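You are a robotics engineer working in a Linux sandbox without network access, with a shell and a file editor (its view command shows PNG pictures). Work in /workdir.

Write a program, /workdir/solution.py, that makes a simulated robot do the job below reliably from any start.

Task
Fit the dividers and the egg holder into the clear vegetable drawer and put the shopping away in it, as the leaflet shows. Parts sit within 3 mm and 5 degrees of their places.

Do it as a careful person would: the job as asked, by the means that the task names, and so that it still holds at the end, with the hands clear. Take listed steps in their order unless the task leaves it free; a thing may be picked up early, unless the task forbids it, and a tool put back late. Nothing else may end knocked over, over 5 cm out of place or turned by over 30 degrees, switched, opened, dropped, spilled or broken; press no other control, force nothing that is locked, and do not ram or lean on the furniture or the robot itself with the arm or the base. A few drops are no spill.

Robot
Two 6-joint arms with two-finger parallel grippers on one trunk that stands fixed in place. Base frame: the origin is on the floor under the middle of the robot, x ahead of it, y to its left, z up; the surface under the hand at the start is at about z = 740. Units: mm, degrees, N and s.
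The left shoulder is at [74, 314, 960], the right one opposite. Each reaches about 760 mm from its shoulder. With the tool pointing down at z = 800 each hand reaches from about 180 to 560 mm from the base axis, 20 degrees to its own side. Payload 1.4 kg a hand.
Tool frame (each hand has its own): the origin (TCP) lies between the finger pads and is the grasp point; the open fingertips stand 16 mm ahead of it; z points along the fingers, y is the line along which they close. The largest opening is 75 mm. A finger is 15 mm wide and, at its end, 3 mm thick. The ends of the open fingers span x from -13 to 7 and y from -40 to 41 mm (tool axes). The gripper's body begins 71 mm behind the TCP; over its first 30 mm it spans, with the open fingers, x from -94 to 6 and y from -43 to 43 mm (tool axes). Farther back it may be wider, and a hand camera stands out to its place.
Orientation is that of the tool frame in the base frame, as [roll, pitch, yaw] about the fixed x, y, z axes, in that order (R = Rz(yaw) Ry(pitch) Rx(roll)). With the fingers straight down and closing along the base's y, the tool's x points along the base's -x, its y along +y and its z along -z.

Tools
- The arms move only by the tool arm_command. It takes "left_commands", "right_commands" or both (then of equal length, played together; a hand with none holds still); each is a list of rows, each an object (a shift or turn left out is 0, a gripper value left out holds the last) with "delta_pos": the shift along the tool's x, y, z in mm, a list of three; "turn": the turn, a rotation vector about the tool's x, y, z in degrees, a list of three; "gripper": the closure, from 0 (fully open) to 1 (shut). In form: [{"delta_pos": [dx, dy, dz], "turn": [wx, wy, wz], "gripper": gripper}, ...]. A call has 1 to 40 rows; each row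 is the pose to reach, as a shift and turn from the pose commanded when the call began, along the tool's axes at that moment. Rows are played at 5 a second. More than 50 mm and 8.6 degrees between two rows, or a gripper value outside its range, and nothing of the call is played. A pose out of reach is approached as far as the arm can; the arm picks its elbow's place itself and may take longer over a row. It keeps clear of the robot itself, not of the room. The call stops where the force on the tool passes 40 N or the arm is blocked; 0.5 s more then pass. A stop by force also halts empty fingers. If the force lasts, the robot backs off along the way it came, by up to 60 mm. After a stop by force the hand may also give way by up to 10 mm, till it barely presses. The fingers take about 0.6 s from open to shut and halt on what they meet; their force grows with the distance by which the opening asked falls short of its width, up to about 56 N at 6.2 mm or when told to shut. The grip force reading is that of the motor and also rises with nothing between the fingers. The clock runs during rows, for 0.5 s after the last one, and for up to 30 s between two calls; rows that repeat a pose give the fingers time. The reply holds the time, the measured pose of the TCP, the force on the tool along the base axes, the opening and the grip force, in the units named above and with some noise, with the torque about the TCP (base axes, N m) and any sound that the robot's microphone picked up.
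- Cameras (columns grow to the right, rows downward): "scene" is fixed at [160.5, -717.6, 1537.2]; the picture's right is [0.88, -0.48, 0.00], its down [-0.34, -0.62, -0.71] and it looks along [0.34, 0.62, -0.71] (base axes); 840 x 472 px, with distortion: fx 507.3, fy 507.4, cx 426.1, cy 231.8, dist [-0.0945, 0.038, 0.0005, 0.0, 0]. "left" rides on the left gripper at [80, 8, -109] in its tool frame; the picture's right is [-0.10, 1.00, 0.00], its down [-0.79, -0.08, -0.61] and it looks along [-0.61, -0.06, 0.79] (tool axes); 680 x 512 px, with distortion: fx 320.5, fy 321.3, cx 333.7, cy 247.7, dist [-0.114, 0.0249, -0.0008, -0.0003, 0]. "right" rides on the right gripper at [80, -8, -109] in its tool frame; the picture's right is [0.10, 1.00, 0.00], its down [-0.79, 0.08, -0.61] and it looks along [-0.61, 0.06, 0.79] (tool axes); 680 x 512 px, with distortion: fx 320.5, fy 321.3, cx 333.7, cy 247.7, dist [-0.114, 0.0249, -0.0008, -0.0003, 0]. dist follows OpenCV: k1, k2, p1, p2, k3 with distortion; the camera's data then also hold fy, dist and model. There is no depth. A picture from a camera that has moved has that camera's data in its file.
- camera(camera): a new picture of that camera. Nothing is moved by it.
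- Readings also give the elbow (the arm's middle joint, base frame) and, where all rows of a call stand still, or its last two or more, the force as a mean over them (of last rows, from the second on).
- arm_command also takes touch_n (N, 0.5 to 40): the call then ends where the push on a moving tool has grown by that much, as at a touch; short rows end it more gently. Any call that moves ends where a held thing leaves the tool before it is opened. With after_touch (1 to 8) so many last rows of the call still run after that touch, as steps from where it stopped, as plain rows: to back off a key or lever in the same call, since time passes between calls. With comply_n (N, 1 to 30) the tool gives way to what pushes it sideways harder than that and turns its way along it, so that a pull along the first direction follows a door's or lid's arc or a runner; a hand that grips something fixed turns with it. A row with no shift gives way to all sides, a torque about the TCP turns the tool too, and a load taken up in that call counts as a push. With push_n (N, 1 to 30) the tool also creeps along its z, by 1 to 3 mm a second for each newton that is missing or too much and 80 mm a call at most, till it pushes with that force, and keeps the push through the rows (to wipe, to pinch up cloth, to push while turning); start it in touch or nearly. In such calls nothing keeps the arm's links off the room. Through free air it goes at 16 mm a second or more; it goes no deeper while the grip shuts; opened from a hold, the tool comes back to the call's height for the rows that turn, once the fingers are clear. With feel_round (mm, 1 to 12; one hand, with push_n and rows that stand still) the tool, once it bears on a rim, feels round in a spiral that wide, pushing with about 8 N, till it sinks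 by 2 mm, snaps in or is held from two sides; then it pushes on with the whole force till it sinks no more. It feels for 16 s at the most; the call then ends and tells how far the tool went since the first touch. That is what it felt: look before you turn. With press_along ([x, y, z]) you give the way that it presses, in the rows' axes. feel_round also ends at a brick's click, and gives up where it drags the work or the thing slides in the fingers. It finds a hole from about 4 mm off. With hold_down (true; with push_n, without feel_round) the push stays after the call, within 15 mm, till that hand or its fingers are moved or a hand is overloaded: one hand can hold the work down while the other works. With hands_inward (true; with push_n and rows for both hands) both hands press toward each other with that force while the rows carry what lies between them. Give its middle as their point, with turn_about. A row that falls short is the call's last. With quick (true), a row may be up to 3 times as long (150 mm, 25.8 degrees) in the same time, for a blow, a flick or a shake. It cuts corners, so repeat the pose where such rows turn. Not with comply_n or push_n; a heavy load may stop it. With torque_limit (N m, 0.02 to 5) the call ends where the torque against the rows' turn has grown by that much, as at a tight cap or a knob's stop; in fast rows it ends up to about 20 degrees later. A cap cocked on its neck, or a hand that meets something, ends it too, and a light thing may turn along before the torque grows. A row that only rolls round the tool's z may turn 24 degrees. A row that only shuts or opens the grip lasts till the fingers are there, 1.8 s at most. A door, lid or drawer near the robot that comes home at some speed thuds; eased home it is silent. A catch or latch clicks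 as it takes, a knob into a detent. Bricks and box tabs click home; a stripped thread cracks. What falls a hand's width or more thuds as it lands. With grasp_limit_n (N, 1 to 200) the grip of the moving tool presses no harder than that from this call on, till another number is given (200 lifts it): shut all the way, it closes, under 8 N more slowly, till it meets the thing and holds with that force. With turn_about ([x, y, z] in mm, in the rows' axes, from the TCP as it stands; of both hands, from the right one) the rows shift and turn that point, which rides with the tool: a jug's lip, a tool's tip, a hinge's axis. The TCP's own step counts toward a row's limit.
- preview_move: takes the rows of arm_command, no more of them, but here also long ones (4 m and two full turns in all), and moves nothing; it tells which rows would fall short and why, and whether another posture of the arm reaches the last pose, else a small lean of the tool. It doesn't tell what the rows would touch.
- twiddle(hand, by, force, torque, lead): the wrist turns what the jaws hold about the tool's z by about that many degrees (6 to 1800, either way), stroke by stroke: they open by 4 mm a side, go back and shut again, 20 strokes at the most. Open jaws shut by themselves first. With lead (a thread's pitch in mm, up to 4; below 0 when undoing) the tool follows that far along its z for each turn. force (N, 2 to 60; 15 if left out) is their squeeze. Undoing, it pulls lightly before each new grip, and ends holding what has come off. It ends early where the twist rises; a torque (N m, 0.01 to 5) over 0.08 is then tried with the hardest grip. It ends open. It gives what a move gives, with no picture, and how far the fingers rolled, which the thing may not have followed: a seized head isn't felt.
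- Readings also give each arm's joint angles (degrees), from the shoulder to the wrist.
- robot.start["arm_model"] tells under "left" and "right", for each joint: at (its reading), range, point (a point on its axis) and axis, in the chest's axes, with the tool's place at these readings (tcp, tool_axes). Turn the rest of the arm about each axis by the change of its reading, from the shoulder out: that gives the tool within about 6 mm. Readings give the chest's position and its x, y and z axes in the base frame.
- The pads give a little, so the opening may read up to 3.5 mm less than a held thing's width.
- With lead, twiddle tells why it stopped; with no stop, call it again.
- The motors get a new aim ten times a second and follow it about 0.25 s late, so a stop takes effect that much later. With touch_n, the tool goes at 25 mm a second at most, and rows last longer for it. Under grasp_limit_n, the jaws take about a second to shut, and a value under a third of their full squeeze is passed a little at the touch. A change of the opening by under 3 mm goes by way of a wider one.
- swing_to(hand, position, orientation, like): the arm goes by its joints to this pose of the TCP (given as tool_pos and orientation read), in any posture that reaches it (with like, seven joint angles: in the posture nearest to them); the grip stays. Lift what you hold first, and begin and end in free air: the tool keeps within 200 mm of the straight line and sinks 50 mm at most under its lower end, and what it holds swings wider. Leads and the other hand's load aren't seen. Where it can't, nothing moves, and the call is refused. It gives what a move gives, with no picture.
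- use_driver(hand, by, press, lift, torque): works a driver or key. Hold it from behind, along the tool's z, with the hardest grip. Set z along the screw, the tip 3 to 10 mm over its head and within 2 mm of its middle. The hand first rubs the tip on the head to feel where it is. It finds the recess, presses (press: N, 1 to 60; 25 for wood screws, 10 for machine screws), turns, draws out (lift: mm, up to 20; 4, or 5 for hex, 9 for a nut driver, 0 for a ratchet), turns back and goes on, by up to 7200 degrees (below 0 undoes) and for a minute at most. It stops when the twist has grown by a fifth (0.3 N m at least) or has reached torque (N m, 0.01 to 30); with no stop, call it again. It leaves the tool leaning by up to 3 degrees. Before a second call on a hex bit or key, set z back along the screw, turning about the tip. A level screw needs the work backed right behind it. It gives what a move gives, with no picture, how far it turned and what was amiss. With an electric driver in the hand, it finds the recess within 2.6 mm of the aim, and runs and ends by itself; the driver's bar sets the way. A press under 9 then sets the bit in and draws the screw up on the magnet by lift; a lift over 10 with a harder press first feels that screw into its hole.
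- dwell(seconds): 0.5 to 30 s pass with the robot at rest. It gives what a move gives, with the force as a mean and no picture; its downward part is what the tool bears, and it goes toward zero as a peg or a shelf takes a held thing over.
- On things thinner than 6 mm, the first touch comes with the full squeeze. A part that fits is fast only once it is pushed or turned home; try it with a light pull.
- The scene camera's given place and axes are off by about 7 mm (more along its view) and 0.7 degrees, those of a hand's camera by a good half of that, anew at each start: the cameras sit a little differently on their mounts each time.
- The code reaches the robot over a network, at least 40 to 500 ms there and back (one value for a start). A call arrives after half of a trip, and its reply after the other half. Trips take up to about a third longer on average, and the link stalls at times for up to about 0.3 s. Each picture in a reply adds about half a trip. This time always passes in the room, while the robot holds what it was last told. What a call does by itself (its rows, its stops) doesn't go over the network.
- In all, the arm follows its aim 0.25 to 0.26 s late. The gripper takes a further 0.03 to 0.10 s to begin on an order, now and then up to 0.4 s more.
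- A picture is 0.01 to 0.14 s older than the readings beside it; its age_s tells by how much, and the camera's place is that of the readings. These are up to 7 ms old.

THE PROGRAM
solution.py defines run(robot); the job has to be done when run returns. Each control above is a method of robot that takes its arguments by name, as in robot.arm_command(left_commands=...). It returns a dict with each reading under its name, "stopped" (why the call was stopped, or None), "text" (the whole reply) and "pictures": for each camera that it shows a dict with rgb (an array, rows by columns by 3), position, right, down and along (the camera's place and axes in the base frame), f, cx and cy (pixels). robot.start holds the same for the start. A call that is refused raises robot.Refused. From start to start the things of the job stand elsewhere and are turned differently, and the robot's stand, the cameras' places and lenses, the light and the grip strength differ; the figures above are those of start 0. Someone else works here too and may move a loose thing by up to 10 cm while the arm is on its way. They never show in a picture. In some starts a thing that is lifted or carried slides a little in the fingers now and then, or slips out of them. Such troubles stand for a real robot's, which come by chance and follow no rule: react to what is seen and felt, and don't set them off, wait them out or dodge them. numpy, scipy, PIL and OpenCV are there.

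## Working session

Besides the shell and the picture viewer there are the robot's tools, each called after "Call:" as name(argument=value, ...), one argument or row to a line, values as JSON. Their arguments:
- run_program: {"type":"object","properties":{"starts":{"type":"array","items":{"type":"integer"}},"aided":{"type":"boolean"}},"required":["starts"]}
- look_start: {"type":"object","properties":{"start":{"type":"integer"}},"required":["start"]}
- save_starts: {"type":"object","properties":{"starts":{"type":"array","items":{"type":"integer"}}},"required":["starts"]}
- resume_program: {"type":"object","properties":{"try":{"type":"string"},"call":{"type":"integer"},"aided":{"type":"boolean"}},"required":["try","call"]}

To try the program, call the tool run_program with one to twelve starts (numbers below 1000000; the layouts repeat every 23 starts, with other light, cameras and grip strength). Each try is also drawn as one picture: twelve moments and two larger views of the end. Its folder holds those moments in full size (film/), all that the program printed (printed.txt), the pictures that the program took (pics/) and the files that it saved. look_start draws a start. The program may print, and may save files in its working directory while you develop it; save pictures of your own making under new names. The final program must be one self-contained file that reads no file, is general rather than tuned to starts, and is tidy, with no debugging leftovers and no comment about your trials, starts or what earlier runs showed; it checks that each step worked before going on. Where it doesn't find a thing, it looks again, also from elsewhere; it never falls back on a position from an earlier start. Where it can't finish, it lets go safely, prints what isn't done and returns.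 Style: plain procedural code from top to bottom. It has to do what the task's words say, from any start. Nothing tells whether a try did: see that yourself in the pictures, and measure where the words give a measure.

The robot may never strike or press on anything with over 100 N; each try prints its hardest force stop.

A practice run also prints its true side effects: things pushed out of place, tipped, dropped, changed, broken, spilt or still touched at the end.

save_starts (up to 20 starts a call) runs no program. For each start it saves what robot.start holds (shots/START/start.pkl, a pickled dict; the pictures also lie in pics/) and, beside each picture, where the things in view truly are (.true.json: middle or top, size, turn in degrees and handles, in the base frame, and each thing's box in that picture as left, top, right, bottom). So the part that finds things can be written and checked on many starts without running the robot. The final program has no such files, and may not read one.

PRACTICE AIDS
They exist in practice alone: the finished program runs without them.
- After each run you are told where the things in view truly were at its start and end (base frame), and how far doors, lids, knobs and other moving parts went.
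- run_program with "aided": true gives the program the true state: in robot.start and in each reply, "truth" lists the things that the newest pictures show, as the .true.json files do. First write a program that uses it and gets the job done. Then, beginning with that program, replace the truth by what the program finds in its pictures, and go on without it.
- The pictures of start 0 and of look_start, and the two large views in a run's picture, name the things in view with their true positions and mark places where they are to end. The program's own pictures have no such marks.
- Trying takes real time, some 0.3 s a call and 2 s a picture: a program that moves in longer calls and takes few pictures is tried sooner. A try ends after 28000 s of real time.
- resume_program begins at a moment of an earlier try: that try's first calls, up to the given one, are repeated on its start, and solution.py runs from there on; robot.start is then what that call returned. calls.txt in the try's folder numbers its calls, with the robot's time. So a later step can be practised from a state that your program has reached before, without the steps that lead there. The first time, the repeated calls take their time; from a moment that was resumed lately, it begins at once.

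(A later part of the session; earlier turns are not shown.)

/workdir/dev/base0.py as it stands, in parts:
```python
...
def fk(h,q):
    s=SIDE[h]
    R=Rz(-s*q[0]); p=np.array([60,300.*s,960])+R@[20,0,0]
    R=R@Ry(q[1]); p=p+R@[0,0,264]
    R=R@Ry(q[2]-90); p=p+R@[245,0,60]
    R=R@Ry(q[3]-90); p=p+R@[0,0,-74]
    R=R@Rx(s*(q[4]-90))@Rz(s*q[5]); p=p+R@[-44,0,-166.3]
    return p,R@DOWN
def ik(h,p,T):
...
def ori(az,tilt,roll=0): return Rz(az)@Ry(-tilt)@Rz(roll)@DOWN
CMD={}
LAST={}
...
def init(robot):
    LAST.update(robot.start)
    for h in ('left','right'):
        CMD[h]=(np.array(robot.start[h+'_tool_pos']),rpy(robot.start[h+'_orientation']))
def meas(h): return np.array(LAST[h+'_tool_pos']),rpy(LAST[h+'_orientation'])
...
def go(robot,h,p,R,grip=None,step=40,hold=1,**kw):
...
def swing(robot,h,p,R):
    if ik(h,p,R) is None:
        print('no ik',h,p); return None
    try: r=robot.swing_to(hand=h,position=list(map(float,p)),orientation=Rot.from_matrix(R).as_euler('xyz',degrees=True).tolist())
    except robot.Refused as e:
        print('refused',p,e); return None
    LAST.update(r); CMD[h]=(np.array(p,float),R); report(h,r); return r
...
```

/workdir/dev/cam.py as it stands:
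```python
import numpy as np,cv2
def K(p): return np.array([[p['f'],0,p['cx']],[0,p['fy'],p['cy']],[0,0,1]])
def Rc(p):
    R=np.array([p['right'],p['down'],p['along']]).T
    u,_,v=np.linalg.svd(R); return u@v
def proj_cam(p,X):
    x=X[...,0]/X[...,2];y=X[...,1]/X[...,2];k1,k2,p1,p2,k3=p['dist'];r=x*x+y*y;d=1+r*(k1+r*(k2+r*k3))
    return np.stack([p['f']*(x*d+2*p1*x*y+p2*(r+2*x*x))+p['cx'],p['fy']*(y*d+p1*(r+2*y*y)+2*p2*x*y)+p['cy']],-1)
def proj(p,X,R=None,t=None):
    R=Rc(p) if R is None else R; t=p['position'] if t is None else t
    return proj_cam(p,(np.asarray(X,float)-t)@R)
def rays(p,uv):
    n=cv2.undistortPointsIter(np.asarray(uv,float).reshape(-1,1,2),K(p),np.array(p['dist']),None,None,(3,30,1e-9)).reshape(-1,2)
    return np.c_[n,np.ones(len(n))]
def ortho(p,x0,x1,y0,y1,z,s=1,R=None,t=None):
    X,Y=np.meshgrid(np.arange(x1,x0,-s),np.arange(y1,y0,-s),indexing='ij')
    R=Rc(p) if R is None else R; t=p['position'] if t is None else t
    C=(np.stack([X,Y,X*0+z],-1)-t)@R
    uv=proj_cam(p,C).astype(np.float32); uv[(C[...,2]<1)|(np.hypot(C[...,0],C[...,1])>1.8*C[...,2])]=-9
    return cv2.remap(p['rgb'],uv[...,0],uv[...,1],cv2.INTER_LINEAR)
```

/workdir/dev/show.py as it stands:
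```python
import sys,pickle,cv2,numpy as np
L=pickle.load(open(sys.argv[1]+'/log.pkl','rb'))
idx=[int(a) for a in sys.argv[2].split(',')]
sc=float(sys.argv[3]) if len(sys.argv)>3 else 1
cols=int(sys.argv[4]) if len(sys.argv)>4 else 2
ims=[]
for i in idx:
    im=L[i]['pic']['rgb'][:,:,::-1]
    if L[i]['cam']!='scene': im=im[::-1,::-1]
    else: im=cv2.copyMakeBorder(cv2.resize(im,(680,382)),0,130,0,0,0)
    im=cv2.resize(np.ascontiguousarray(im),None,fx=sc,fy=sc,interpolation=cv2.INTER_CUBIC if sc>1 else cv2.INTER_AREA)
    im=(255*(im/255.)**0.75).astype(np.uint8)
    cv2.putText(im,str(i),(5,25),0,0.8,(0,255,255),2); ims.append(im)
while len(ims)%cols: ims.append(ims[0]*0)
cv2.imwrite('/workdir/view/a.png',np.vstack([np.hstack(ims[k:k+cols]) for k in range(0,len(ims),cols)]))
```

View /workdir/view/a.png

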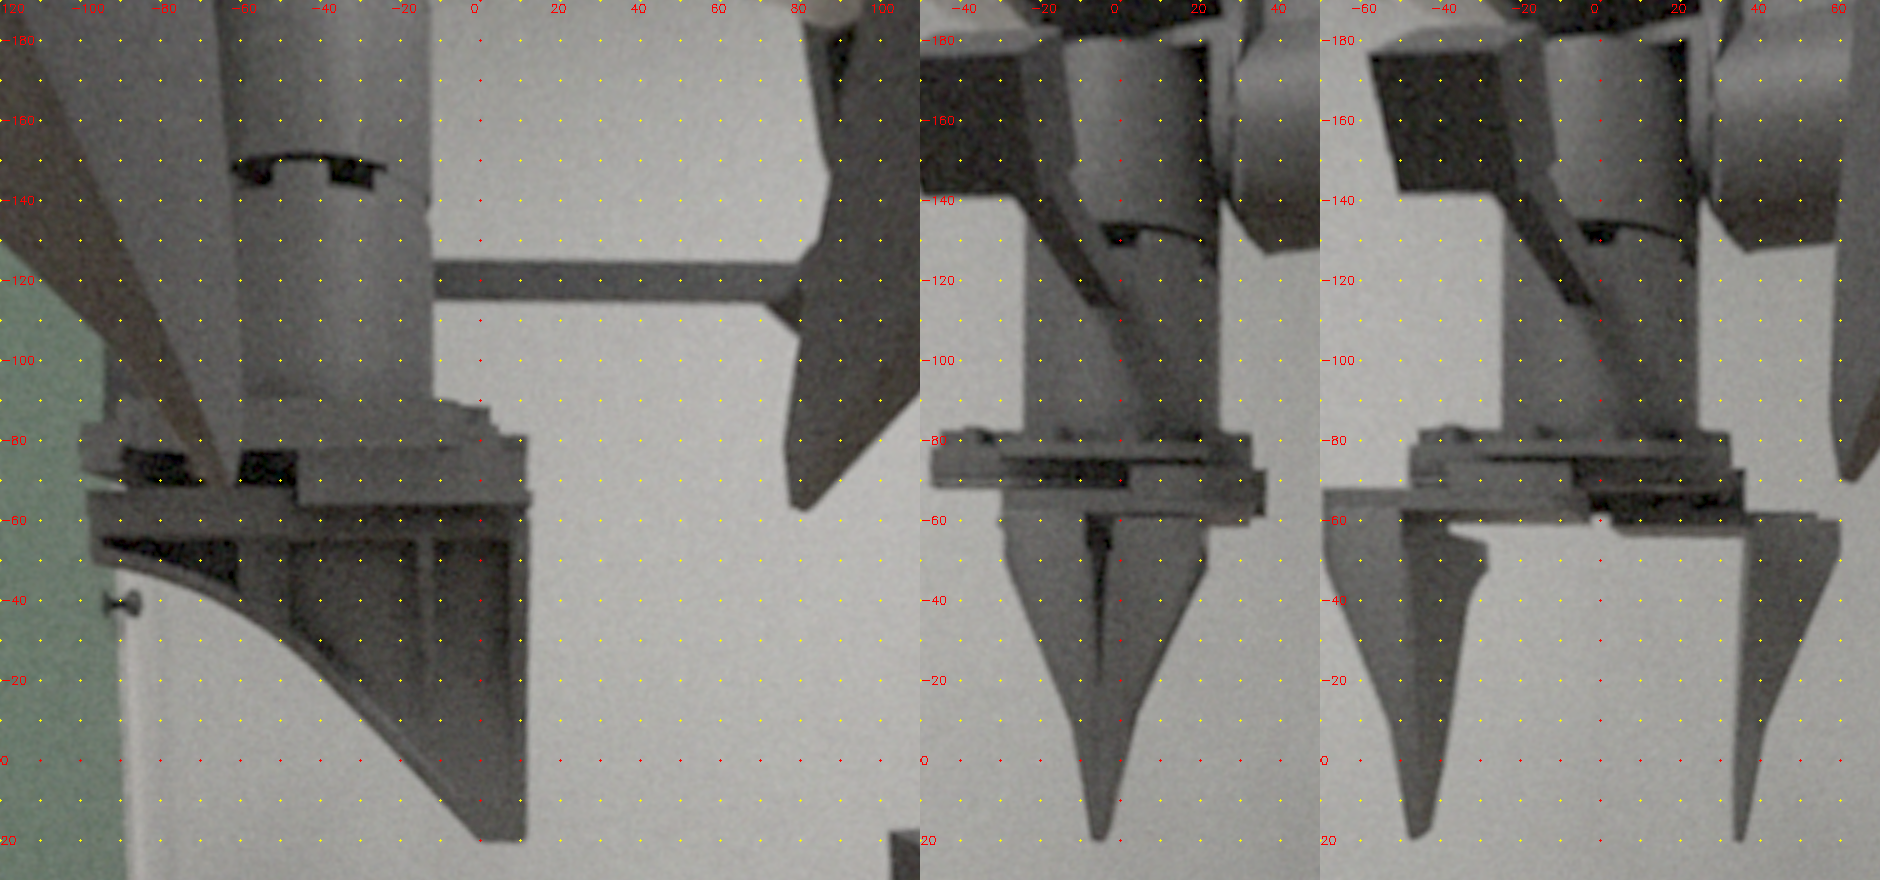

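```bash
cd /workdir
python3 dev/show.py runs/007_start0 9,11,13,14,20,23
```

```text
(no output)
```

View /workdir/view/a.png

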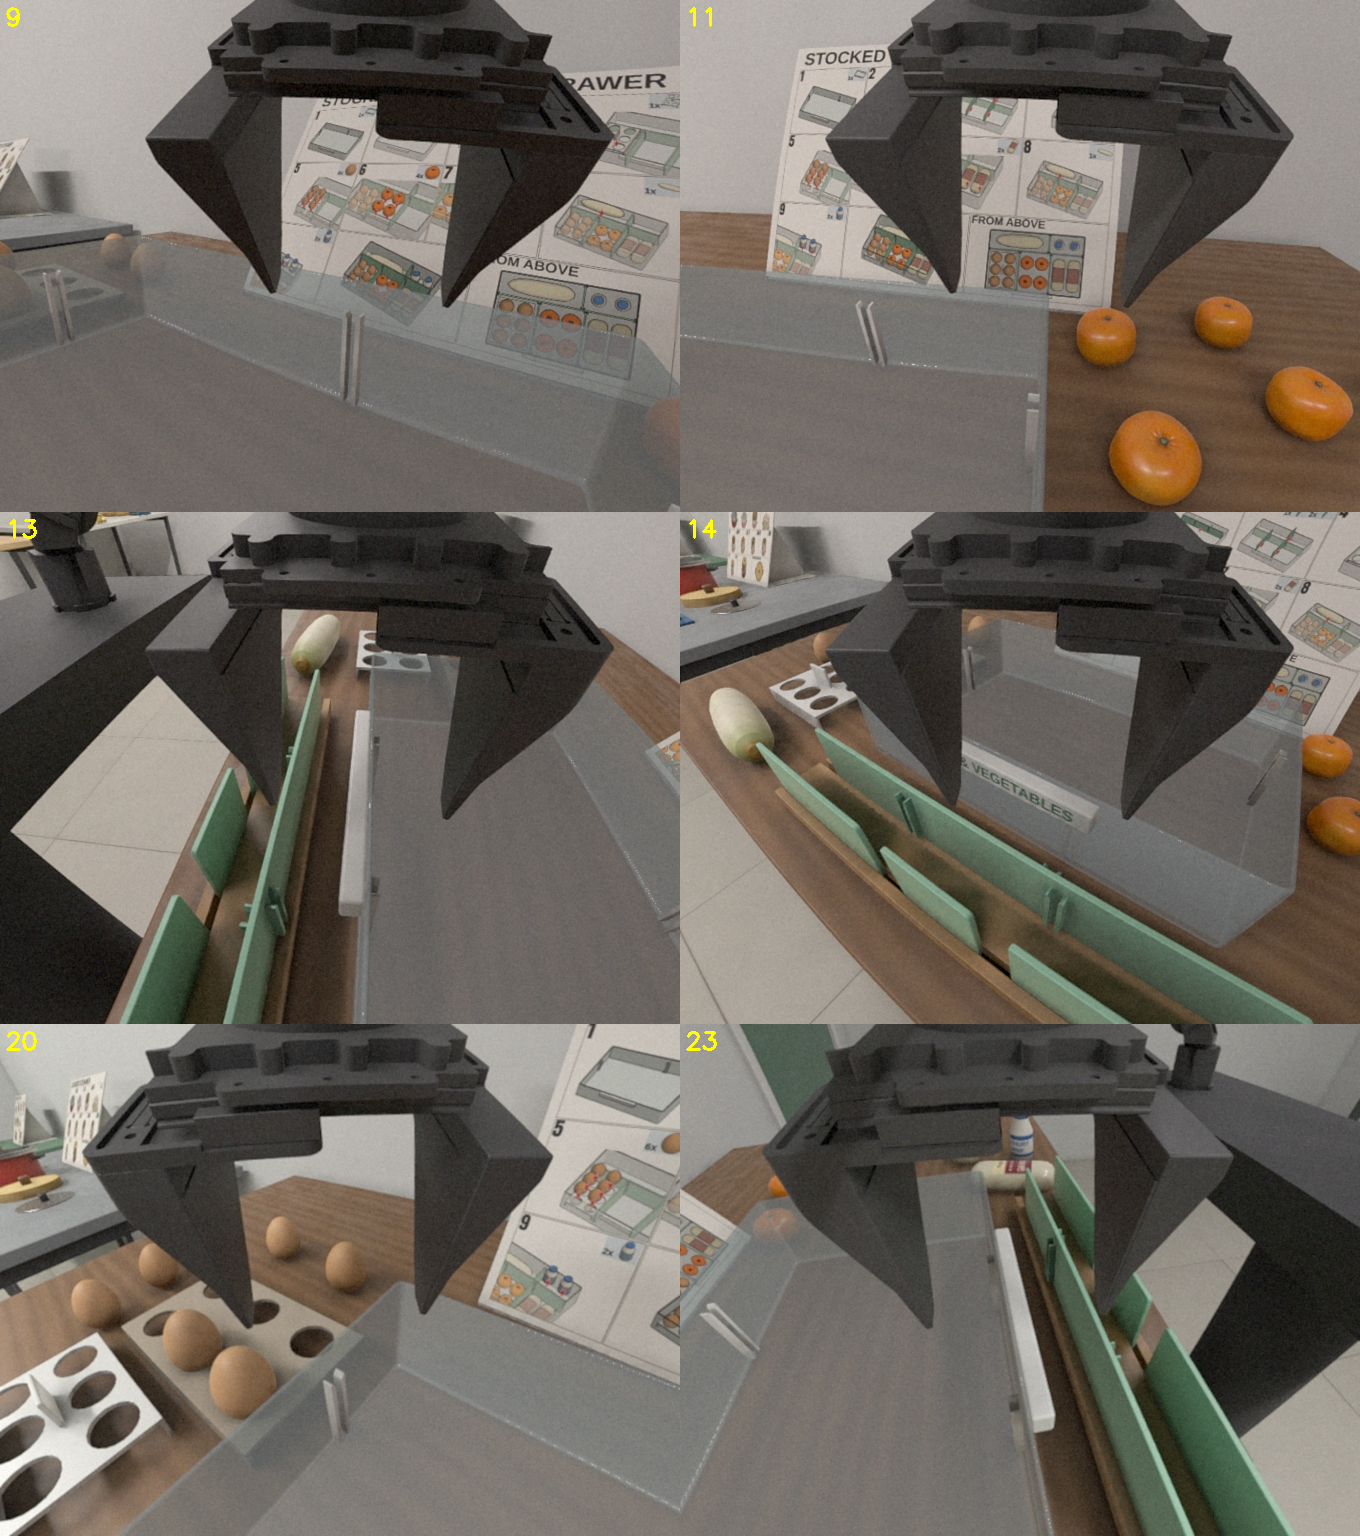

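```bash
cd /workdir; cat dev/base0.py > solution.py; cat >> solution.py <<'E'
def run(robot):
    init(robot)
    D=[]
    for h,p,R in (('right',[480,-200,900],ori(10,15)),('left',[620,300,900],ori(0,45))):
        swing(robot,h,p,R)
        q0=ik(h,p,R)
        seq=list(np.arange(0,2.01,.2))+list(np.arange(1.8,-2.01,-.2))+list(np.arange(-1.8,0.01,.2))
        seq=[np.array([1,1,-1,1,1,1])*a for a in seq]
        rng=np.random.default_rng(0)
        seq+=[rng.uniform(-2,2,6) for k in range(25)]
        seq+=[seq[-1]]*4
        for d in seq:
            q=q0+d
            r=go(robot,h,*fk(h,q),hold=0)
            D.append((h,q,ik(h,*meas(h)),r[h+'_ft_force'],r['time_s']))
    pickle.dump(D,open('log.pkl','wb'))
E
sed -i 's/^    print(h,.cmd.,p,.err./    if 0: print(h,"cmd",p,"err"/' solution.py
```

```text
(no output)
```

Call:
run_program(
  starts=[3],
)

```text
start 3: the program ran to its end; ended at 121 s after 142 calls; force stops 0; side effects: none; picture: runs/008_start3/film.png
truly, at the start (base frame, mm): vegetable drawer middle [483.0, -40.0, 782.0], turned -96.0 degrees; long divider middle [302.0, -85.0, 780.0], turned -93.0 degrees; cross divider middle [267.0, 52.0, 780.0], turned -93.0 degrees; cross divider middle [253.0, -218.0, 780.0], turned -93.0 degrees; short divider middle [260.0, -83.0, 780.0], turned -93.0 degrees; egg holder middle [391.0, 335.0, 765.0], turned 0.0 degrees; brown egg middle [512.0, 215.0, 779.0], turned -86.0 degrees; brown egg middle [516.0, 455.0, 768.0], turned -122.0 degrees; brown egg middle [601.0, 429.0, 768.0], turned -114.0 degrees; brown egg middle [664.0, 268.0, 768.0], turned -64.0 degrees; brown egg middle [574.0, 285.0, 779.0], turned -86.0 degrees; brown egg middle [569.0, 351.0, 779.0],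 turned -86.0 degrees; mandarin middle [477.0, -460.0, 760.0], turned 173.0 degrees; mandarin middle [562.0, -384.0, 760.0], turned -30.0 degrees; mandarin middle [414.0, -310.0, 760.0], turned -156.0 degrees; mandarin middle [258.0, -350.0, 760.0], turned 106.0 degrees
truly, at the end (base frame, mm): vegetable drawer middle [483.0, -40.0, 782.0], turned -96.0 degrees; long divider middle [302.0, -85.0, 780.0], turned -93.0 degrees; cross divider middle [267.0, 52.0, 780.0], turned -93.0 degrees; cross divider middle [253.0, -218.0, 780.0], turned -93.0 degrees; short divider middle [260.0, -83.0, 780.0], turned -93.0 degrees; egg holder middle [391.0, 335.0, 765.0], turned 0.0 degrees; brown egg middle [512.0, 215.0, 779.0], turned -86.0 degrees; brown egg middle [516.0, 455.0, 768.0], turned -122.0 degrees; brown egg middle [601.0, 429.0, 768.0], turned -114.0 degrees; brown egg middle [664.0, 268.0, 768.0], turned -64.0 degrees; brown egg middle [574.0, 285.0, 779.0], turned -86.0 degrees; brown egg middle [569.0, 351.0, 779.0], turned -86.0 degrees; mandarin middle [477.0, -460.0, 760.0], turned 173.0 degrees; mandarin middle [562.0, -384.0, 760.0], turned -30.0 degrees; mandarin middle [414.0, -310.0, 760.0], turned -156.0 degrees; mandarin middle [258.0, -350.0, 760.0], turned 106.0 degrees
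```

```bash
cd /workdir; cat > dev/plot.py <<'E'
import numpy as np,cv2
COL=[(200,0,0),(0,0,220),(0,150,0),(0,140,220),(160,0,160),(120,120,0),(0,0,0)]
def panel(series,w=420,h=260,title='',line=True):
    im=np.full((h,w,3),255,np.uint8)
    X=np.concatenate([np.asarray(s[0],float) for s in series]);Y=np.concatenate([np.asarray(s[1],float) for s in series])
    x0,x1,y0,y1=X.min(),X.max()+1e-9,Y.min(),Y.max()+1e-9
    f=lambda x,y:np.int32(np.c_[40+(np.asarray(x)-x0)/(x1-x0)*(w-50),h-20-(np.asarray(y)-y0)/(y1-y0)*(h-40)])
    for t in np.linspace(0,1,5):
        y=y0+t*(y1-y0);a=f([x0,x1],[y,y]);cv2.line(im,tuple(a[0]),tuple(a[1]),(220,)*3);cv2.putText(im,'%.3g'%y,(0,a[0][1]+4),0,.35,(0,0,0))
        x=x0+t*(x1-x0);a=f([x,x],[y0,y1]);cv2.line(im,tuple(a[0]),tuple(a[1]),(220,)*3);cv2.putText(im,'%.3g'%x,(a[0][0]-12,h-5),0,.35,(0,0,0))
    for k,s in enumerate(series):
        P=f(s[0],s[1])
        if line: cv2.polylines(im,[P],False,COL[k%7],1,cv2.LINE_AA)
        for p in P: cv2.circle(im,tuple(p),2 if not line else 1,COL[k%7],-1)
    cv2.putText(im,title,(45,14),0,.45,(0,0,0)); return im
def grid(ps,cols,path='/workdir/view/a.png'):
    ps=list(ps)
    while len(ps)%cols: ps.append(ps[0]*0+255)
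    cv2.imwrite(path,np.vstack([np.hstack(ps[k:k+cols]) for k in range(0,len(ps),cols)]))
E
cat > /tmp/t.py <<'E'
import sys; sys.path.insert(0,'dev')
from plot import *; import pickle
D=pickle.load(open('runs/008_start3/log.pkl','rb'))
ps=[]
for h in('right','left'):
    E=[d for d in D if d[0]==h];c=np.array([d[1] for d in E]);m=np.array([d[2] for d in E]);t=np.arange(len(c))
    for j in range(6): ps.append(panel([(t,c[:,j]-c[0,j]),(t,m[:,j]-c[0,j]),(t,m[:,j]-c[:,j])],500,250,f'{h} j{j+1}'))
grid(ps,3)
E
python3 /tmp/t.py
```

```text
(no output)
```

View /workdir/view/a.png

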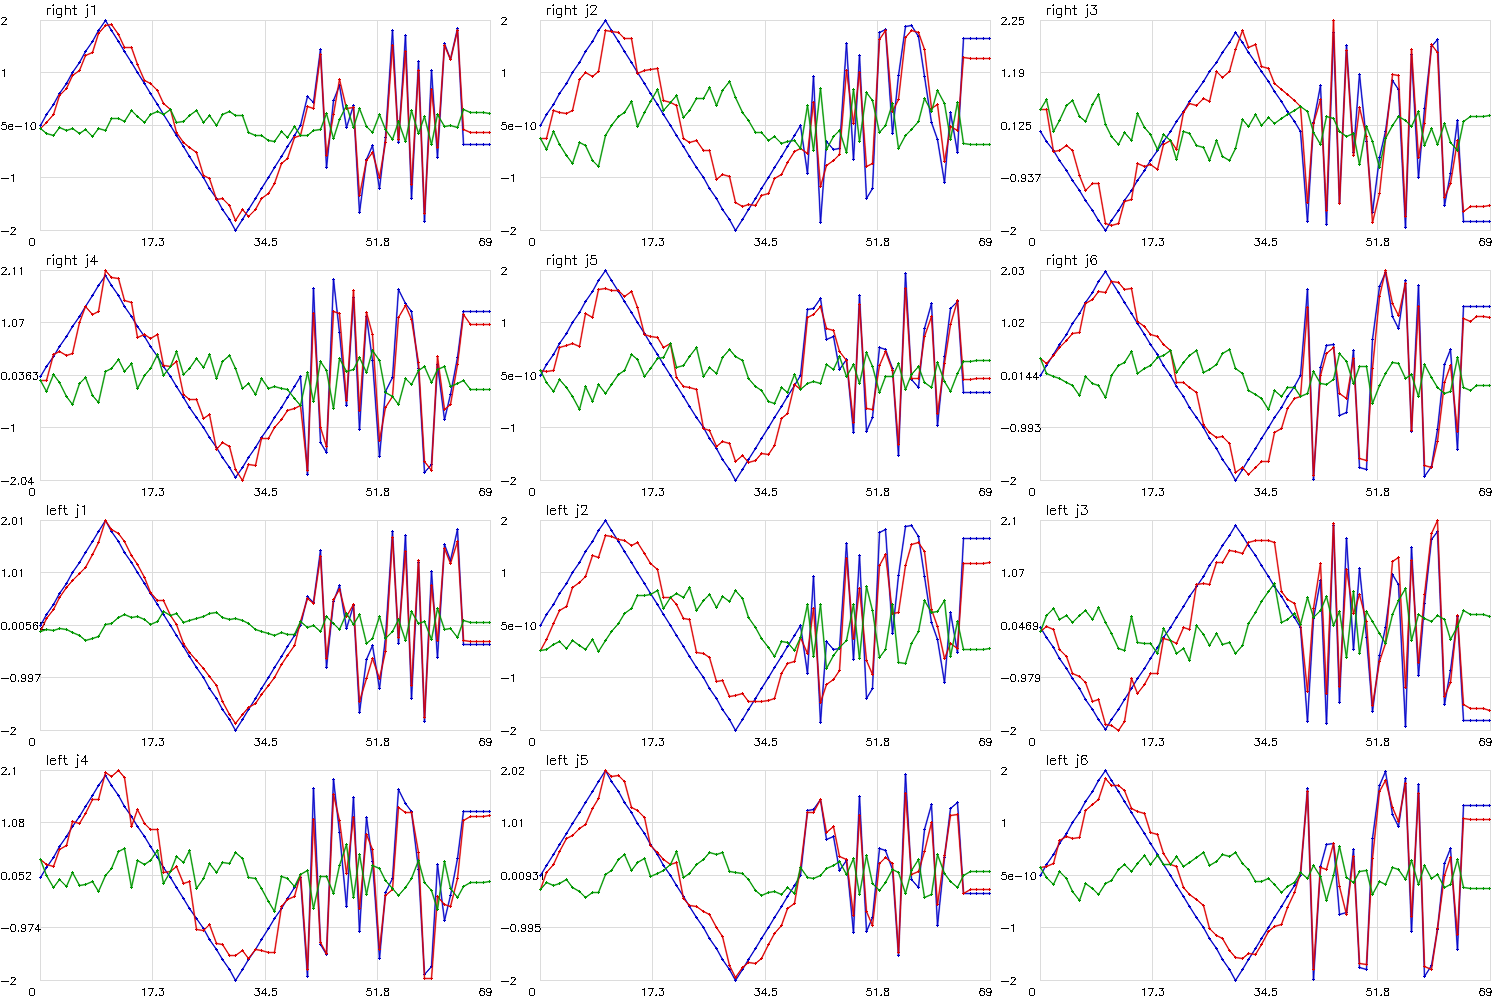

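```bash
cd /workdir; cat >> dev/base0.py <<'E'
def path(robot,h,poses,grip=None,**kw):
    p0,R0=CMD[h]
    rows=[dict(delta_pos=(R0.T@(p-p0)).tolist(),turn=Rot.from_matrix(R0.T@R).as_rotvec(degrees=True).tolist()) for p,R in poses]
    if grip is not None:
        for r in rows: r['gripper']=grip
    r=robot.arm_command(**{h+'_commands':rows},**kw)
    LAST.update(r); CMD[h]=poses[-1]
    return r
E
cat dev/base0.py > solution.py; cat >> solution.py <<'E'
def run(robot):
    init(robot)
    np.set_printoptions(precision=2)
    h,p,R='right',[480,-200,900],ori(10,15)
    swing(robot,h,p,R)
    q0=ik(h,p,R)
    def show(tag): print(tag,ik(h,*meas(h))-q0,meas(h)[0]-p,LAST['time_s'])
    for k in range(4): path(robot,h,[fk(h,q0+[0,0,0,0,0,.005*k])]); show('tiny')
    for k in range(8): path(robot,h,[fk(h,q0+[0,0,0,0,0,.3*k])]); show('j6')
    for k in list(range(10))+list(range(10,-1,-1)): path(robot,h,[fk(h,q0+[0,.1*k,0,0,0,0])]); show('j2 %.1f'%(.1*k))
    for k in range(8):
        s=np.random.default_rng(k).choice([-1,1],6)
        path(robot,h,[fk(h,q0+s*2)])
        path(robot,h,[fk(h,q0+s*np.array([.5,1.2,1.2,1,1,1])*a) for a in(-1,.85,-.7,.6,-.5,.4,-.3,.2,-.1,0)]); show('dither')
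E
```

```text
(no output)
```

Call:
run_program(
  starts=[3],
  aided=true,
)

```text
start 3: the program crashed; ended at 33 s after 38 calls; force stops 0; side effects: none; picture: runs/009_start3/film.png
truly, at the start (base frame, mm): vegetable drawer middle [483.0, -40.0, 782.0], turned -96.0 degrees; long divider middle [302.0, -85.0, 780.0], turned -93.0 degrees; cross divider middle [267.0, 52.0, 780.0], turned -93.0 degrees; cross divider middle [253.0, -218.0, 780.0], turned -93.0 degrees; short divider middle [260.0, -83.0, 780.0], turned -93.0 degrees; egg holder middle [391.0, 335.0, 765.0], turned 0.0 degrees; brown egg middle [512.0, 215.0, 779.0], turned -86.0 degrees; brown egg middle [516.0, 455.0, 768.0], turned -122.0 degrees; brown egg middle [601.0, 429.0, 768.0], turned -114.0 degrees; brown egg middle [664.0, 268.0, 768.0], turned -64.0 degrees; brown egg middle [574.0, 285.0, 779.0], turned -86.0 degrees; brown egg middle [569.0, 351.0, 779.0], turned -86.0 degrees; mandarin middle [477.0, -460.0, 760.0], turned 173.0 degrees; mandarin middle [562.0, -384.0, 760.0], turned -30.0 degrees; mandarin middle [414.0, -310.0, 760.0], turned -156.0 degrees; mandarin middle [258.0, -350.0, 760.0], turned 106.0 degrees
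truly, at the end (base frame, mm): vegetable drawer middle [483.0, -40.0, 782.0], turned -96.0 degrees; long divider middle [302.0, -85.0, 780.0], turned -93.0 degrees; cross divider middle [267.0, 52.0, 780.0], turned -93.0 degrees; cross divider middle [253.0, -218.0, 780.0], turned -93.0 degrees; short divider middle [260.0, -83.0, 780.0], turned -93.0 degrees; egg holder middle [391.0, 335.0, 765.0], turned 0.0 degrees; brown egg middle [512.0, 215.0, 779.0], turned -86.0 degrees; brown egg middle [516.0, 455.0, 768.0], turned -122.0 degrees; brown egg middle [601.0, 429.0, 768.0], turned -114.0 degrees; brown egg middle [664.0, 268.0, 768.0], turned -64.0 degrees; brown egg middle [574.0, 285.0, 779.0], turned -86.0 degrees; brown egg middle [569.0, 351.0, 779.0], turned -86.0 degrees; mandarin middle [477.0, -460.0, 760.0], turned 173.0 degrees; mandarin middle [562.0, -384.0, 760.0], turned -30.0 degrees; mandarin middle [414.0, -310.0, 760.0], turned -156.0 degrees; mandarin middle [258.0, -350.0, 760.0], turned 106.0 degrees
 -0.11 -0.02  0.03 -0.    1.07] [0.1 0.2 0.9] 9.4
j6 [-0.08 -0.13  0.    0.02  0.    1.46] [0.  0.5 0.9] 10.3
j6 [-0.07 -0.22  0.22 -0.11  0.01  1.86] [-0.5  0.8  0.6] 11.1
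j2 0.0 [-0.18 -0.22  0.12  0.1  -0.02  0.31] [-0.5 -1.2  1. ] 11.9
j2 0.1 [-0.06 -0.14  0.06  0.08 -0.04  0.23] [-0.4 -0.3  0.7] 12.8
j2 0.2 [-0.07 -0.16  0.14 -0.09 -0.01  0.32] [-0.1 -0.3  0.5] 13.6
j2 0.3 [-0.06 -0.2   0.24 -0.24  0.    0.32] [ 0.1 -0.2  0.4] 14.4
j2 0.4 [ 0.04 -0.2   0.21 -0.21  0.02  0.04] [0.  0.3 0.5] 15.2
j2 0.5 [-0.09 -0.11  0.33 -0.31 -0.02 -0.09] [ 0.  -0.7 -0.6] 16.1
j2 0.6 [-0.09 -0.11  0.33 -0.31 -0.02 -0.09] [ 0.  -0.7 -0.6] 16.9
j2 0.7 [0.   0.38 0.21 0.02 0.17 0.01] [-1.4 -0.8 -3.7] 17.9
j2 0.8 [ 0.    0.4   0.2  -0.09  0.17  0.01] [-0.9 -0.7 -3.8] 18.7
j2 0.9 [-0.03  0.48  0.1  -0.18  0.17 -0.03] [-0.1 -0.8 -3.9] 19.5
j2 1.0 [-0.07  0.58  0.4  -0.19 -0.04  0.04] [-1.7 -0.8 -6. ] 20.3
j2 0.9 [-0.08  0.57  0.39 -0.17 -0.04  0.03] [-1.7 -0.9 -5.9] 21.2
j2 0.8 [-0.07  0.6   0.31 -0.11 -0.04  0.04] [-1.6 -0.8 -5.7] 22.0
j2 0.7 [-0.06  0.6   0.32 -0.13 -0.04  0.05] [-1.6 -0.7 -5.8] 22.8
j2 0.6 [-0.11  0.52  0.14 -0.07 -0.06 -0.09] [-0.8 -0.9 -4.4] 23.7
j2 0.5 [-0.09  0.64 -0.14  0.2  -0.06 -0.07] [-0.7 -0.7 -4. ] 24.5
j2 0.4 [-0.08  0.54  0.    0.06 -0.05 -0.07] [-0.7 -0.7 -3.9] 25.3
j2 0.3 [-0.04  0.68 -0.51  0.44 -0.04 -0.03] [ 0.  -0.2 -2.6] 26.2
j2 0.2 [-0.09  0.48 -0.18  0.   -0.01  0.02] [ 0.5 -0.5 -2.6] 27.0
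j2 0.1 [-0.09  0.48 -0.16 -0.02 -0.01  0.02] [ 0.5 -0.5 -2.7] 27.8
j2 0.0 [-0.11  0.42 -0.11 -0.01 -0.02 -0.  ] [ 0.3 -0.7 -2.5] 28.6
dither [ 0.11 -0.01  0.15 -0.03  0.15  0.2 ] [-0.7  0.4 -0.6] 32.1
Traceback (most recent call last):
  File "solution.py", line 92, in run
    path(robot,h,[fk(h,q0+s*np.array([.5,1.2,1.2,1,1,1])*a) for a in(-1,.85,-.7,.6,-.5,.4,-.3,.2,-.1,0)]); show('dither')
    ~~~~^^^^^^^^^^^^^^^^^^^^^^^^^^^^^^^^^^^^^^^^^^^^^^^^^^^^^^^^^^^^^^^^^^^^^^^^^^^^^^^^^^^^^^^^^^^^^^^^^
  File "solution.py", line 76, in path
    r=robot.arm_command(**{h+'_commands':rows},**kw)
Refused: row 1 steps farther than a row can; nothing moved
```

```bash
cd /workdir; head -24 runs/009_start3/printed.txt
```

```text
right cmd [ 480. -200.  900.] err [-2.2 -1.1 -0.9] [-0.03  0.2  -0.3 ] dq [-0.1  -0.35  0.7  -0.18  0.02  0.22] F [-4.7, -1.0, -0.4] None t 1.1 []
tiny [-0.06 -0.26  0.44 -0.08  0.08  0.33] [-1.4 -0.8 -0.2] 2.0
tiny [-0.06 -0.26  0.44 -0.08  0.08  0.33] [-1.4 -0.8 -0.2] 2.8
tiny [-0.06 -0.26  0.42 -0.06  0.08  0.33] [-1.4 -0.8 -0.1] 3.6
tiny [-0.05 -0.25  0.41 -0.05  0.08  0.34] [-1.4 -0.7 -0.1] 4.5
j6 [-0.05 -0.23  0.38 -0.04  0.08  0.34] [-1.3 -0.7 -0.1] 5.3
j6 [-0.12 -0.19  0.16 -0.08 -0.02  0.27] [-0.1 -0.7  0.6] 6.1
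j6 [-0.12 -0.19  0.14 -0.06 -0.02  0.27] [-0.1 -0.7  0.7] 7.0
j6 [-0.11 -0.15  0.07 -0.01 -0.01  0.66] [ 0.  -0.3  0.8] 7.8
j6 [-0.1  -0.17  0.09 -0.02 -0.01  0.68] [-0.1 -0.2  0.8] 8.6
j6 [-0.09 -0.11 -0.02  0.03 -0.    1.07] [0.1 0.2 0.9] 9.4
j6 [-0.08 -0.13  0.    0.02  0.    1.46] [0.  0.5 0.9] 10.3
j6 [-0.07 -0.22  0.22 -0.11  0.01  1.86] [-0.5  0.8  0.6] 11.1
j2 0.0 [-0.18 -0.22  0.12  0.1  -0.02  0.31] [-0.5 -1.2  1. ] 11.9
j2 0.1 [-0.06 -0.14  0.06  0.08 -0.04  0.23] [-0.4 -0.3  0.7] 12.8
j2 0.2 [-0.07 -0.16  0.14 -0.09 -0.01  0.32] [-0.1 -0.3  0.5] 13.6
j2 0.3 [-0.06 -0.2   0.24 -0.24  0.    0.32] [ 0.1 -0.2  0.4] 14.4
j2 0.4 [ 0.04 -0.2   0.21 -0.21  0.02  0.04] [0.  0.3 0.5] 15.2
j2 0.5 [-0.09 -0.11  0.33 -0.31 -0.02 -0.09] [ 0.  -0.7 -0.6] 16.1
j2 0.6 [-0.09 -0.11  0.33 -0.31 -0.02 -0.09] [ 0.  -0.7 -0.6] 16.9
j2 0.7 [0.   0.38 0.21 0.02 0.17 0.01] [-1.4 -0.8 -3.7] 17.9
j2 0.8 [ 0.    0.4   0.2  -0.09  0.17  0.01] [-0.9 -0.7 -3.8] 18.7
j2 0.9 [-0.03  0.48  0.1  -0.18  0.17 -0.03] [-0.1 -0.8 -3.9] 19.5
j2 1.0 [-0.07  0.58  0.4  -0.19 -0.04  0.04] [-1.7 -0.8 -6. ] 20.3
```

```bash
cd /workdir; cat dev/base0.py > solution.py; cat >> solution.py <<'E'
def run(robot):
    init(robot)
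    np.set_printoptions(precision=1)
    LAG=np.array([.17,.45,.33,.28,.28,.3])
    for h,p,R in (('right',[480,-200,900],ori(10,15)),('left',[620,300,900],ori(0,45))):
        swing(robot,h,p,R)
        q0=ik(h,p,R); p=np.array(p,float)
        def err(p): return np.r_[meas(h)[0]-p,Rot.from_matrix(meas(h)[1]@R.T).as_rotvec(degrees=True)]
        out={'dither':[],'lag':[],'fb':[],'down':[],'downlag':[],'downdith':[]}
        for k in range(8):
            s=np.random.default_rng(k).choice([-1,1],6)
            path(robot,h,[fk(h,q0+s*1.5)])
            path(robot,h,[fk(h,q0+np.array([1,1,-1,1,1,1])*LAG*a) for a in(-2.4,2,-1.7,1.4,-1.1,.8,-.5,.25,0)]); out['dither'].append(err(p))
            path(robot,h,[fk(h,q0+s*1.5)])
            path(robot,h,[fk(h,q0-s*LAG)]); out['lag'].append(err(p))
            e=[]
            for i in range(5):
                path(robot,h,[(CMD[h][0]-.7*err(p)[:3],Rot.from_rotvec(-.7*err(p)[3:],degrees=True).as_matrix()@CMD[h][1])]); e.append(np.linalg.norm(err(p)[:3]))
            out['fb'].append(e)
        for k in range(5):
            for mode in('down','downlag','downdith'):
                path(robot,h,[(p+[0,0,15],R)]);path(robot,h,[(p+[0,0,30],R)])
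                Q=[ik(h,p+[0,0,z],R) for z in (25,20,15,10,5,0)]
                if mode=='downlag': Q=[q+LAG*np.clip((Q[-1]-Q[0])/.5,-1,1) for q in Q]
                if mode=='downdith': Q=[q+np.array([1,1,-1,1,1,1])*LAG*a for q,a in zip(Q,(-1.5,1.5,-1.2,1,-.5,0))]
                path(robot,h,[fk(h,q) for q in Q]); out[mode].append(err(p))
        for k,v in out.items(): print(h,k,'mean',np.mean(v,0).round(2).tolist(),'sd',np.std(v,0).round(2).tolist())
E
```

```text
(no output)
```

Call:
run_program(
  starts=[3],
  aided=true,
)

```text
start 3: the program ran to its end; ended at 255 s after 236 calls; force stops 0; side effects: none; picture: runs/010_start3/film.png
truly, at the start (base frame, mm): vegetable drawer middle [483.0, -40.0, 782.0], turned -96.0 degrees; long divider middle [302.0, -85.0, 780.0], turned -93.0 degrees; cross divider middle [267.0, 52.0, 780.0], turned -93.0 degrees; cross divider middle [253.0, -218.0, 780.0], turned -93.0 degrees; short divider middle [260.0, -83.0, 780.0], turned -93.0 degrees; egg holder middle [391.0, 335.0, 765.0], turned 0.0 degrees; brown egg middle [512.0, 215.0, 779.0], turned -86.0 degrees; brown egg middle [516.0, 455.0, 768.0], turned -122.0 degrees; brown egg middle [601.0, 429.0, 768.0], turned -114.0 degrees; brown egg middle [664.0, 268.0, 768.0], turned -64.0 degrees; brown egg middle [574.0, 285.0, 779.0], turned -86.0 degrees; brown egg middle [569.0, 351.0, 779.0], turned -86.0 degrees; mandarin middle [477.0, -460.0, 760.0], turned 173.0 degrees; mandarin middle [562.0, -384.0, 760.0], turned -30.0 degrees; mandarin middle [414.0, -310.0, 760.0], turned -156.0 degrees; mandarin middle [258.0, -350.0, 760.0], turned 106.0 degrees
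truly, at the end (base frame, mm): vegetable drawer middle [483.0, -40.0, 782.0], turned -96.0 degrees; long divider middle [302.0, -85.0, 780.0], turned -93.0 degrees; cross divider middle [267.0, 52.0, 780.0], turned -93.0 degrees; cross divider middle [253.0, -218.0, 780.0], turned -93.0 degrees; short divider middle [260.0, -83.0, 780.0], turned -93.0 degrees; egg holder middle [391.0, 335.0, 765.0], turned 0.0 degrees; brown egg middle [512.0, 215.0, 779.0], turned -86.0 degrees; brown egg middle [516.0, 455.0, 768.0], turned -122.0 degrees; brown egg middle [601.0, 429.0, 768.0], turned -114.0 degrees; brown egg middle [664.0, 268.0, 768.0], turned -64.0 degrees; brown egg middle [574.0, 285.0, 779.0], turned -86.0 degrees; brown egg middle [569.0, 351.0, 779.0], turned -86.0 degrees; mandarin middle [477.0, -460.0, 760.0], turned 173.0 degrees; mandarin middle [562.0, -384.0, 760.0], turned -30.0 degrees; mandarin middle [414.0, -310.0, 760.0], turned -156.0 degrees; mandarin middle [258.0, -350.0, 760.0], turned 106.0 degrees
right cmd [ 480. -200.  900.] err [-2.2 -1.1 -0.7] [ 0.4  0.4 -0.6] dq [-0.3 -0.2  0.6  0.  -0.4  0.4] F [-3.7, -0.7, 0.0] None t 1.1 []
right dither mean [-0.02, -0.15, -0.25, -0.03, 0.1, 0.06] sd [0.56, 0.56, 0.59, 0.09, 0.11, 0.06]
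right lag mean [-0.2, -0.11, -0.13, -0.04, 0.08, 0.04] sd [1.17, 0.83, 0.49, 0.13, 0.12, 0.17]
right fb mean [3.03, 2.47, 1.33, 1.44, 1.35] sd [1.03, 0.87, 0.81, 0.43, 0.47]
right down mean [1.1, -0.32, 3.32, 0.05, -0.28, -0.06] sd [0.32, 0.24, 0.89, 0.12, 0.08, 0.05]
right downlag mean [-0.14, -0.32, -0.92, -0.03, 0.08, -0.01] sd [0.16, 0.38, 0.45, 0.1, 0.13, 0.07]
right downdith mean [1.0, -0.16, 3.34, 0.03, -0.26, -0.01] sd [0.11, 0.19, 0.24, 0.11, 0.05, 0.08]
left cmd [620. 300. 900.] err [-0.8  6.3  3.6] [-0.1 -0.3  0.7] dq [-0.7 -0.6  0.3 -0.1 -0.1  0.1] F [-3.7, 0.8, 0.0] None t 128.8 []
left dither mean [-0.36, -0.32, -0.82, -0.01, 0.1, -0.03] sd [0.46, 0.33, 0.9, 0.08, 0.2, 0.1]
left lag mean [-0.51, -0.31, -1.66, 0.03, 0.17, -0.1] sd [0.54, 1.07, 1.41, 0.14, 0.17, 0.2]
left fb mean [3.42, 3.23, 2.06, 2.07, 1.63] sd [1.44, 1.42, 0.96, 0.89, 1.04]
left down mean [0.22, 0.02, 4.42, -0.01, -0.24, 0.01] sd [0.19, 0.35, 0.26, 0.05, 0.12, 0.08]
left downlag mean [-0.5, -0.24, -1.36, -0.0, 0.12, -0.02] sd [0.3, 0.52, 0.35, 0.04, 0.12, 0.08]
left downdith mean [0.46, 0.28, 4.26, -0.01, -0.32, -0.01] sd [0.42, 0.23, 0.57, 0.05, 0.04, 0.09]
```

```bash
cd /workdir
python3 dev/show.py runs/007_start0 17,18,26,28,30,29 0.8 3; cat > /tmp/t.py <<'E'
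import sys; sys.path.insert(0,'dev')
from cam import *; import pickle
ims=[]
for i in range(23):
    p=pickle.load(open(f'shots/{i}/start.pkl','rb'))['pictures']['scene']
    ims.append(p)
sift=cv2.SIFT_create()
def up(p): return cv2.resize(p['rgb'],None,fx=3,fy=3,interpolation=cv2.INTER_CUBIC)
quad=np.float32([[505,44],[628,124],[545,249],[449,141]])*3+1
H0=cv2.getPerspectiveTransform(quad,np.float32([[0,0],[300,0],[300,210],[0,210]]))
ref=cv2.warpPerspective(up(ims[0]),H0,(300,210)); out=[]
g=lambda a:cv2.cvtColor(a,cv2.COLOR_RGB2GRAY)
for p in ims:
    # rectify on a guessed leaning plane, then match by correlation
    U,V=np.meshgrid(np.arange(420,-500,-1.),np.arange(330,-60,-1.))
    best=None
    for x0 in range(680,800,15):
        X=np.stack([x0+V*np.cos(np.radians(55)),U,740+V*np.sin(np.radians(55))],-1)
        uv=proj(p,X).astype(np.float32); im=cv2.remap(p['rgb'],uv[...,0],uv[...,1],cv2.INTER_CUBIC)
        t=cv2.resize(ref,(345,245)); m=cv2.matchTemplate(cv2.GaussianBlur(g(im),(0,0),2),cv2.GaussianBlur(g(t),(0,0),2),cv2.TM_CCOEFF_NORMED); _,v,_,l=cv2.minMaxLoc(m)
        if best is None or v>best[0]: best=(v,cv2.resize(im[l[1]:l[1]+245,l[0]:l[0]+345],(270,190)),x0,420-l[0]-172,330-l[1]-245)
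    out.append(best[1]); print(np.round(best[0],2),best[2:],end='; ')
out.append(cv2.resize(ref,(270,190)))
cv2.imwrite('view/b.png',np.vstack([np.hstack(out[k:k+6]) for k in range(0,24,6)])[:,:,::-1])
E
python3 /tmp/t.py
```

```text
0.45 (680, 0, 80); 0.34 (680, -78, 35); 0.49 (680, -119, 82); 0.37 (680, -86, 14); 0.38 (770, -325, 66); 0.3 (785, -266, 85); 0.44 (680, -203, 85); 0.37 (680, -165, 36); 0.42 (695, 17, 75); 0.38 (680, -77, 31); 0.32 (680, -138, -52); 0.36 (680, -9, 52); 0.25 (680, -327, 39); 0.3 (785, -288, 85); 0.35 (680, -265, 67); 0.36 (680, 0, 58); 0.3 (680, -164, -58); 0.33 (680, -231, 45); 0.31 (710, 16, -16); 0.31 (710, -15, -18); 0.36 (680, -140, 82); 0.38 (695, 100, 84); 0.36 (740, -325, 79); 
```

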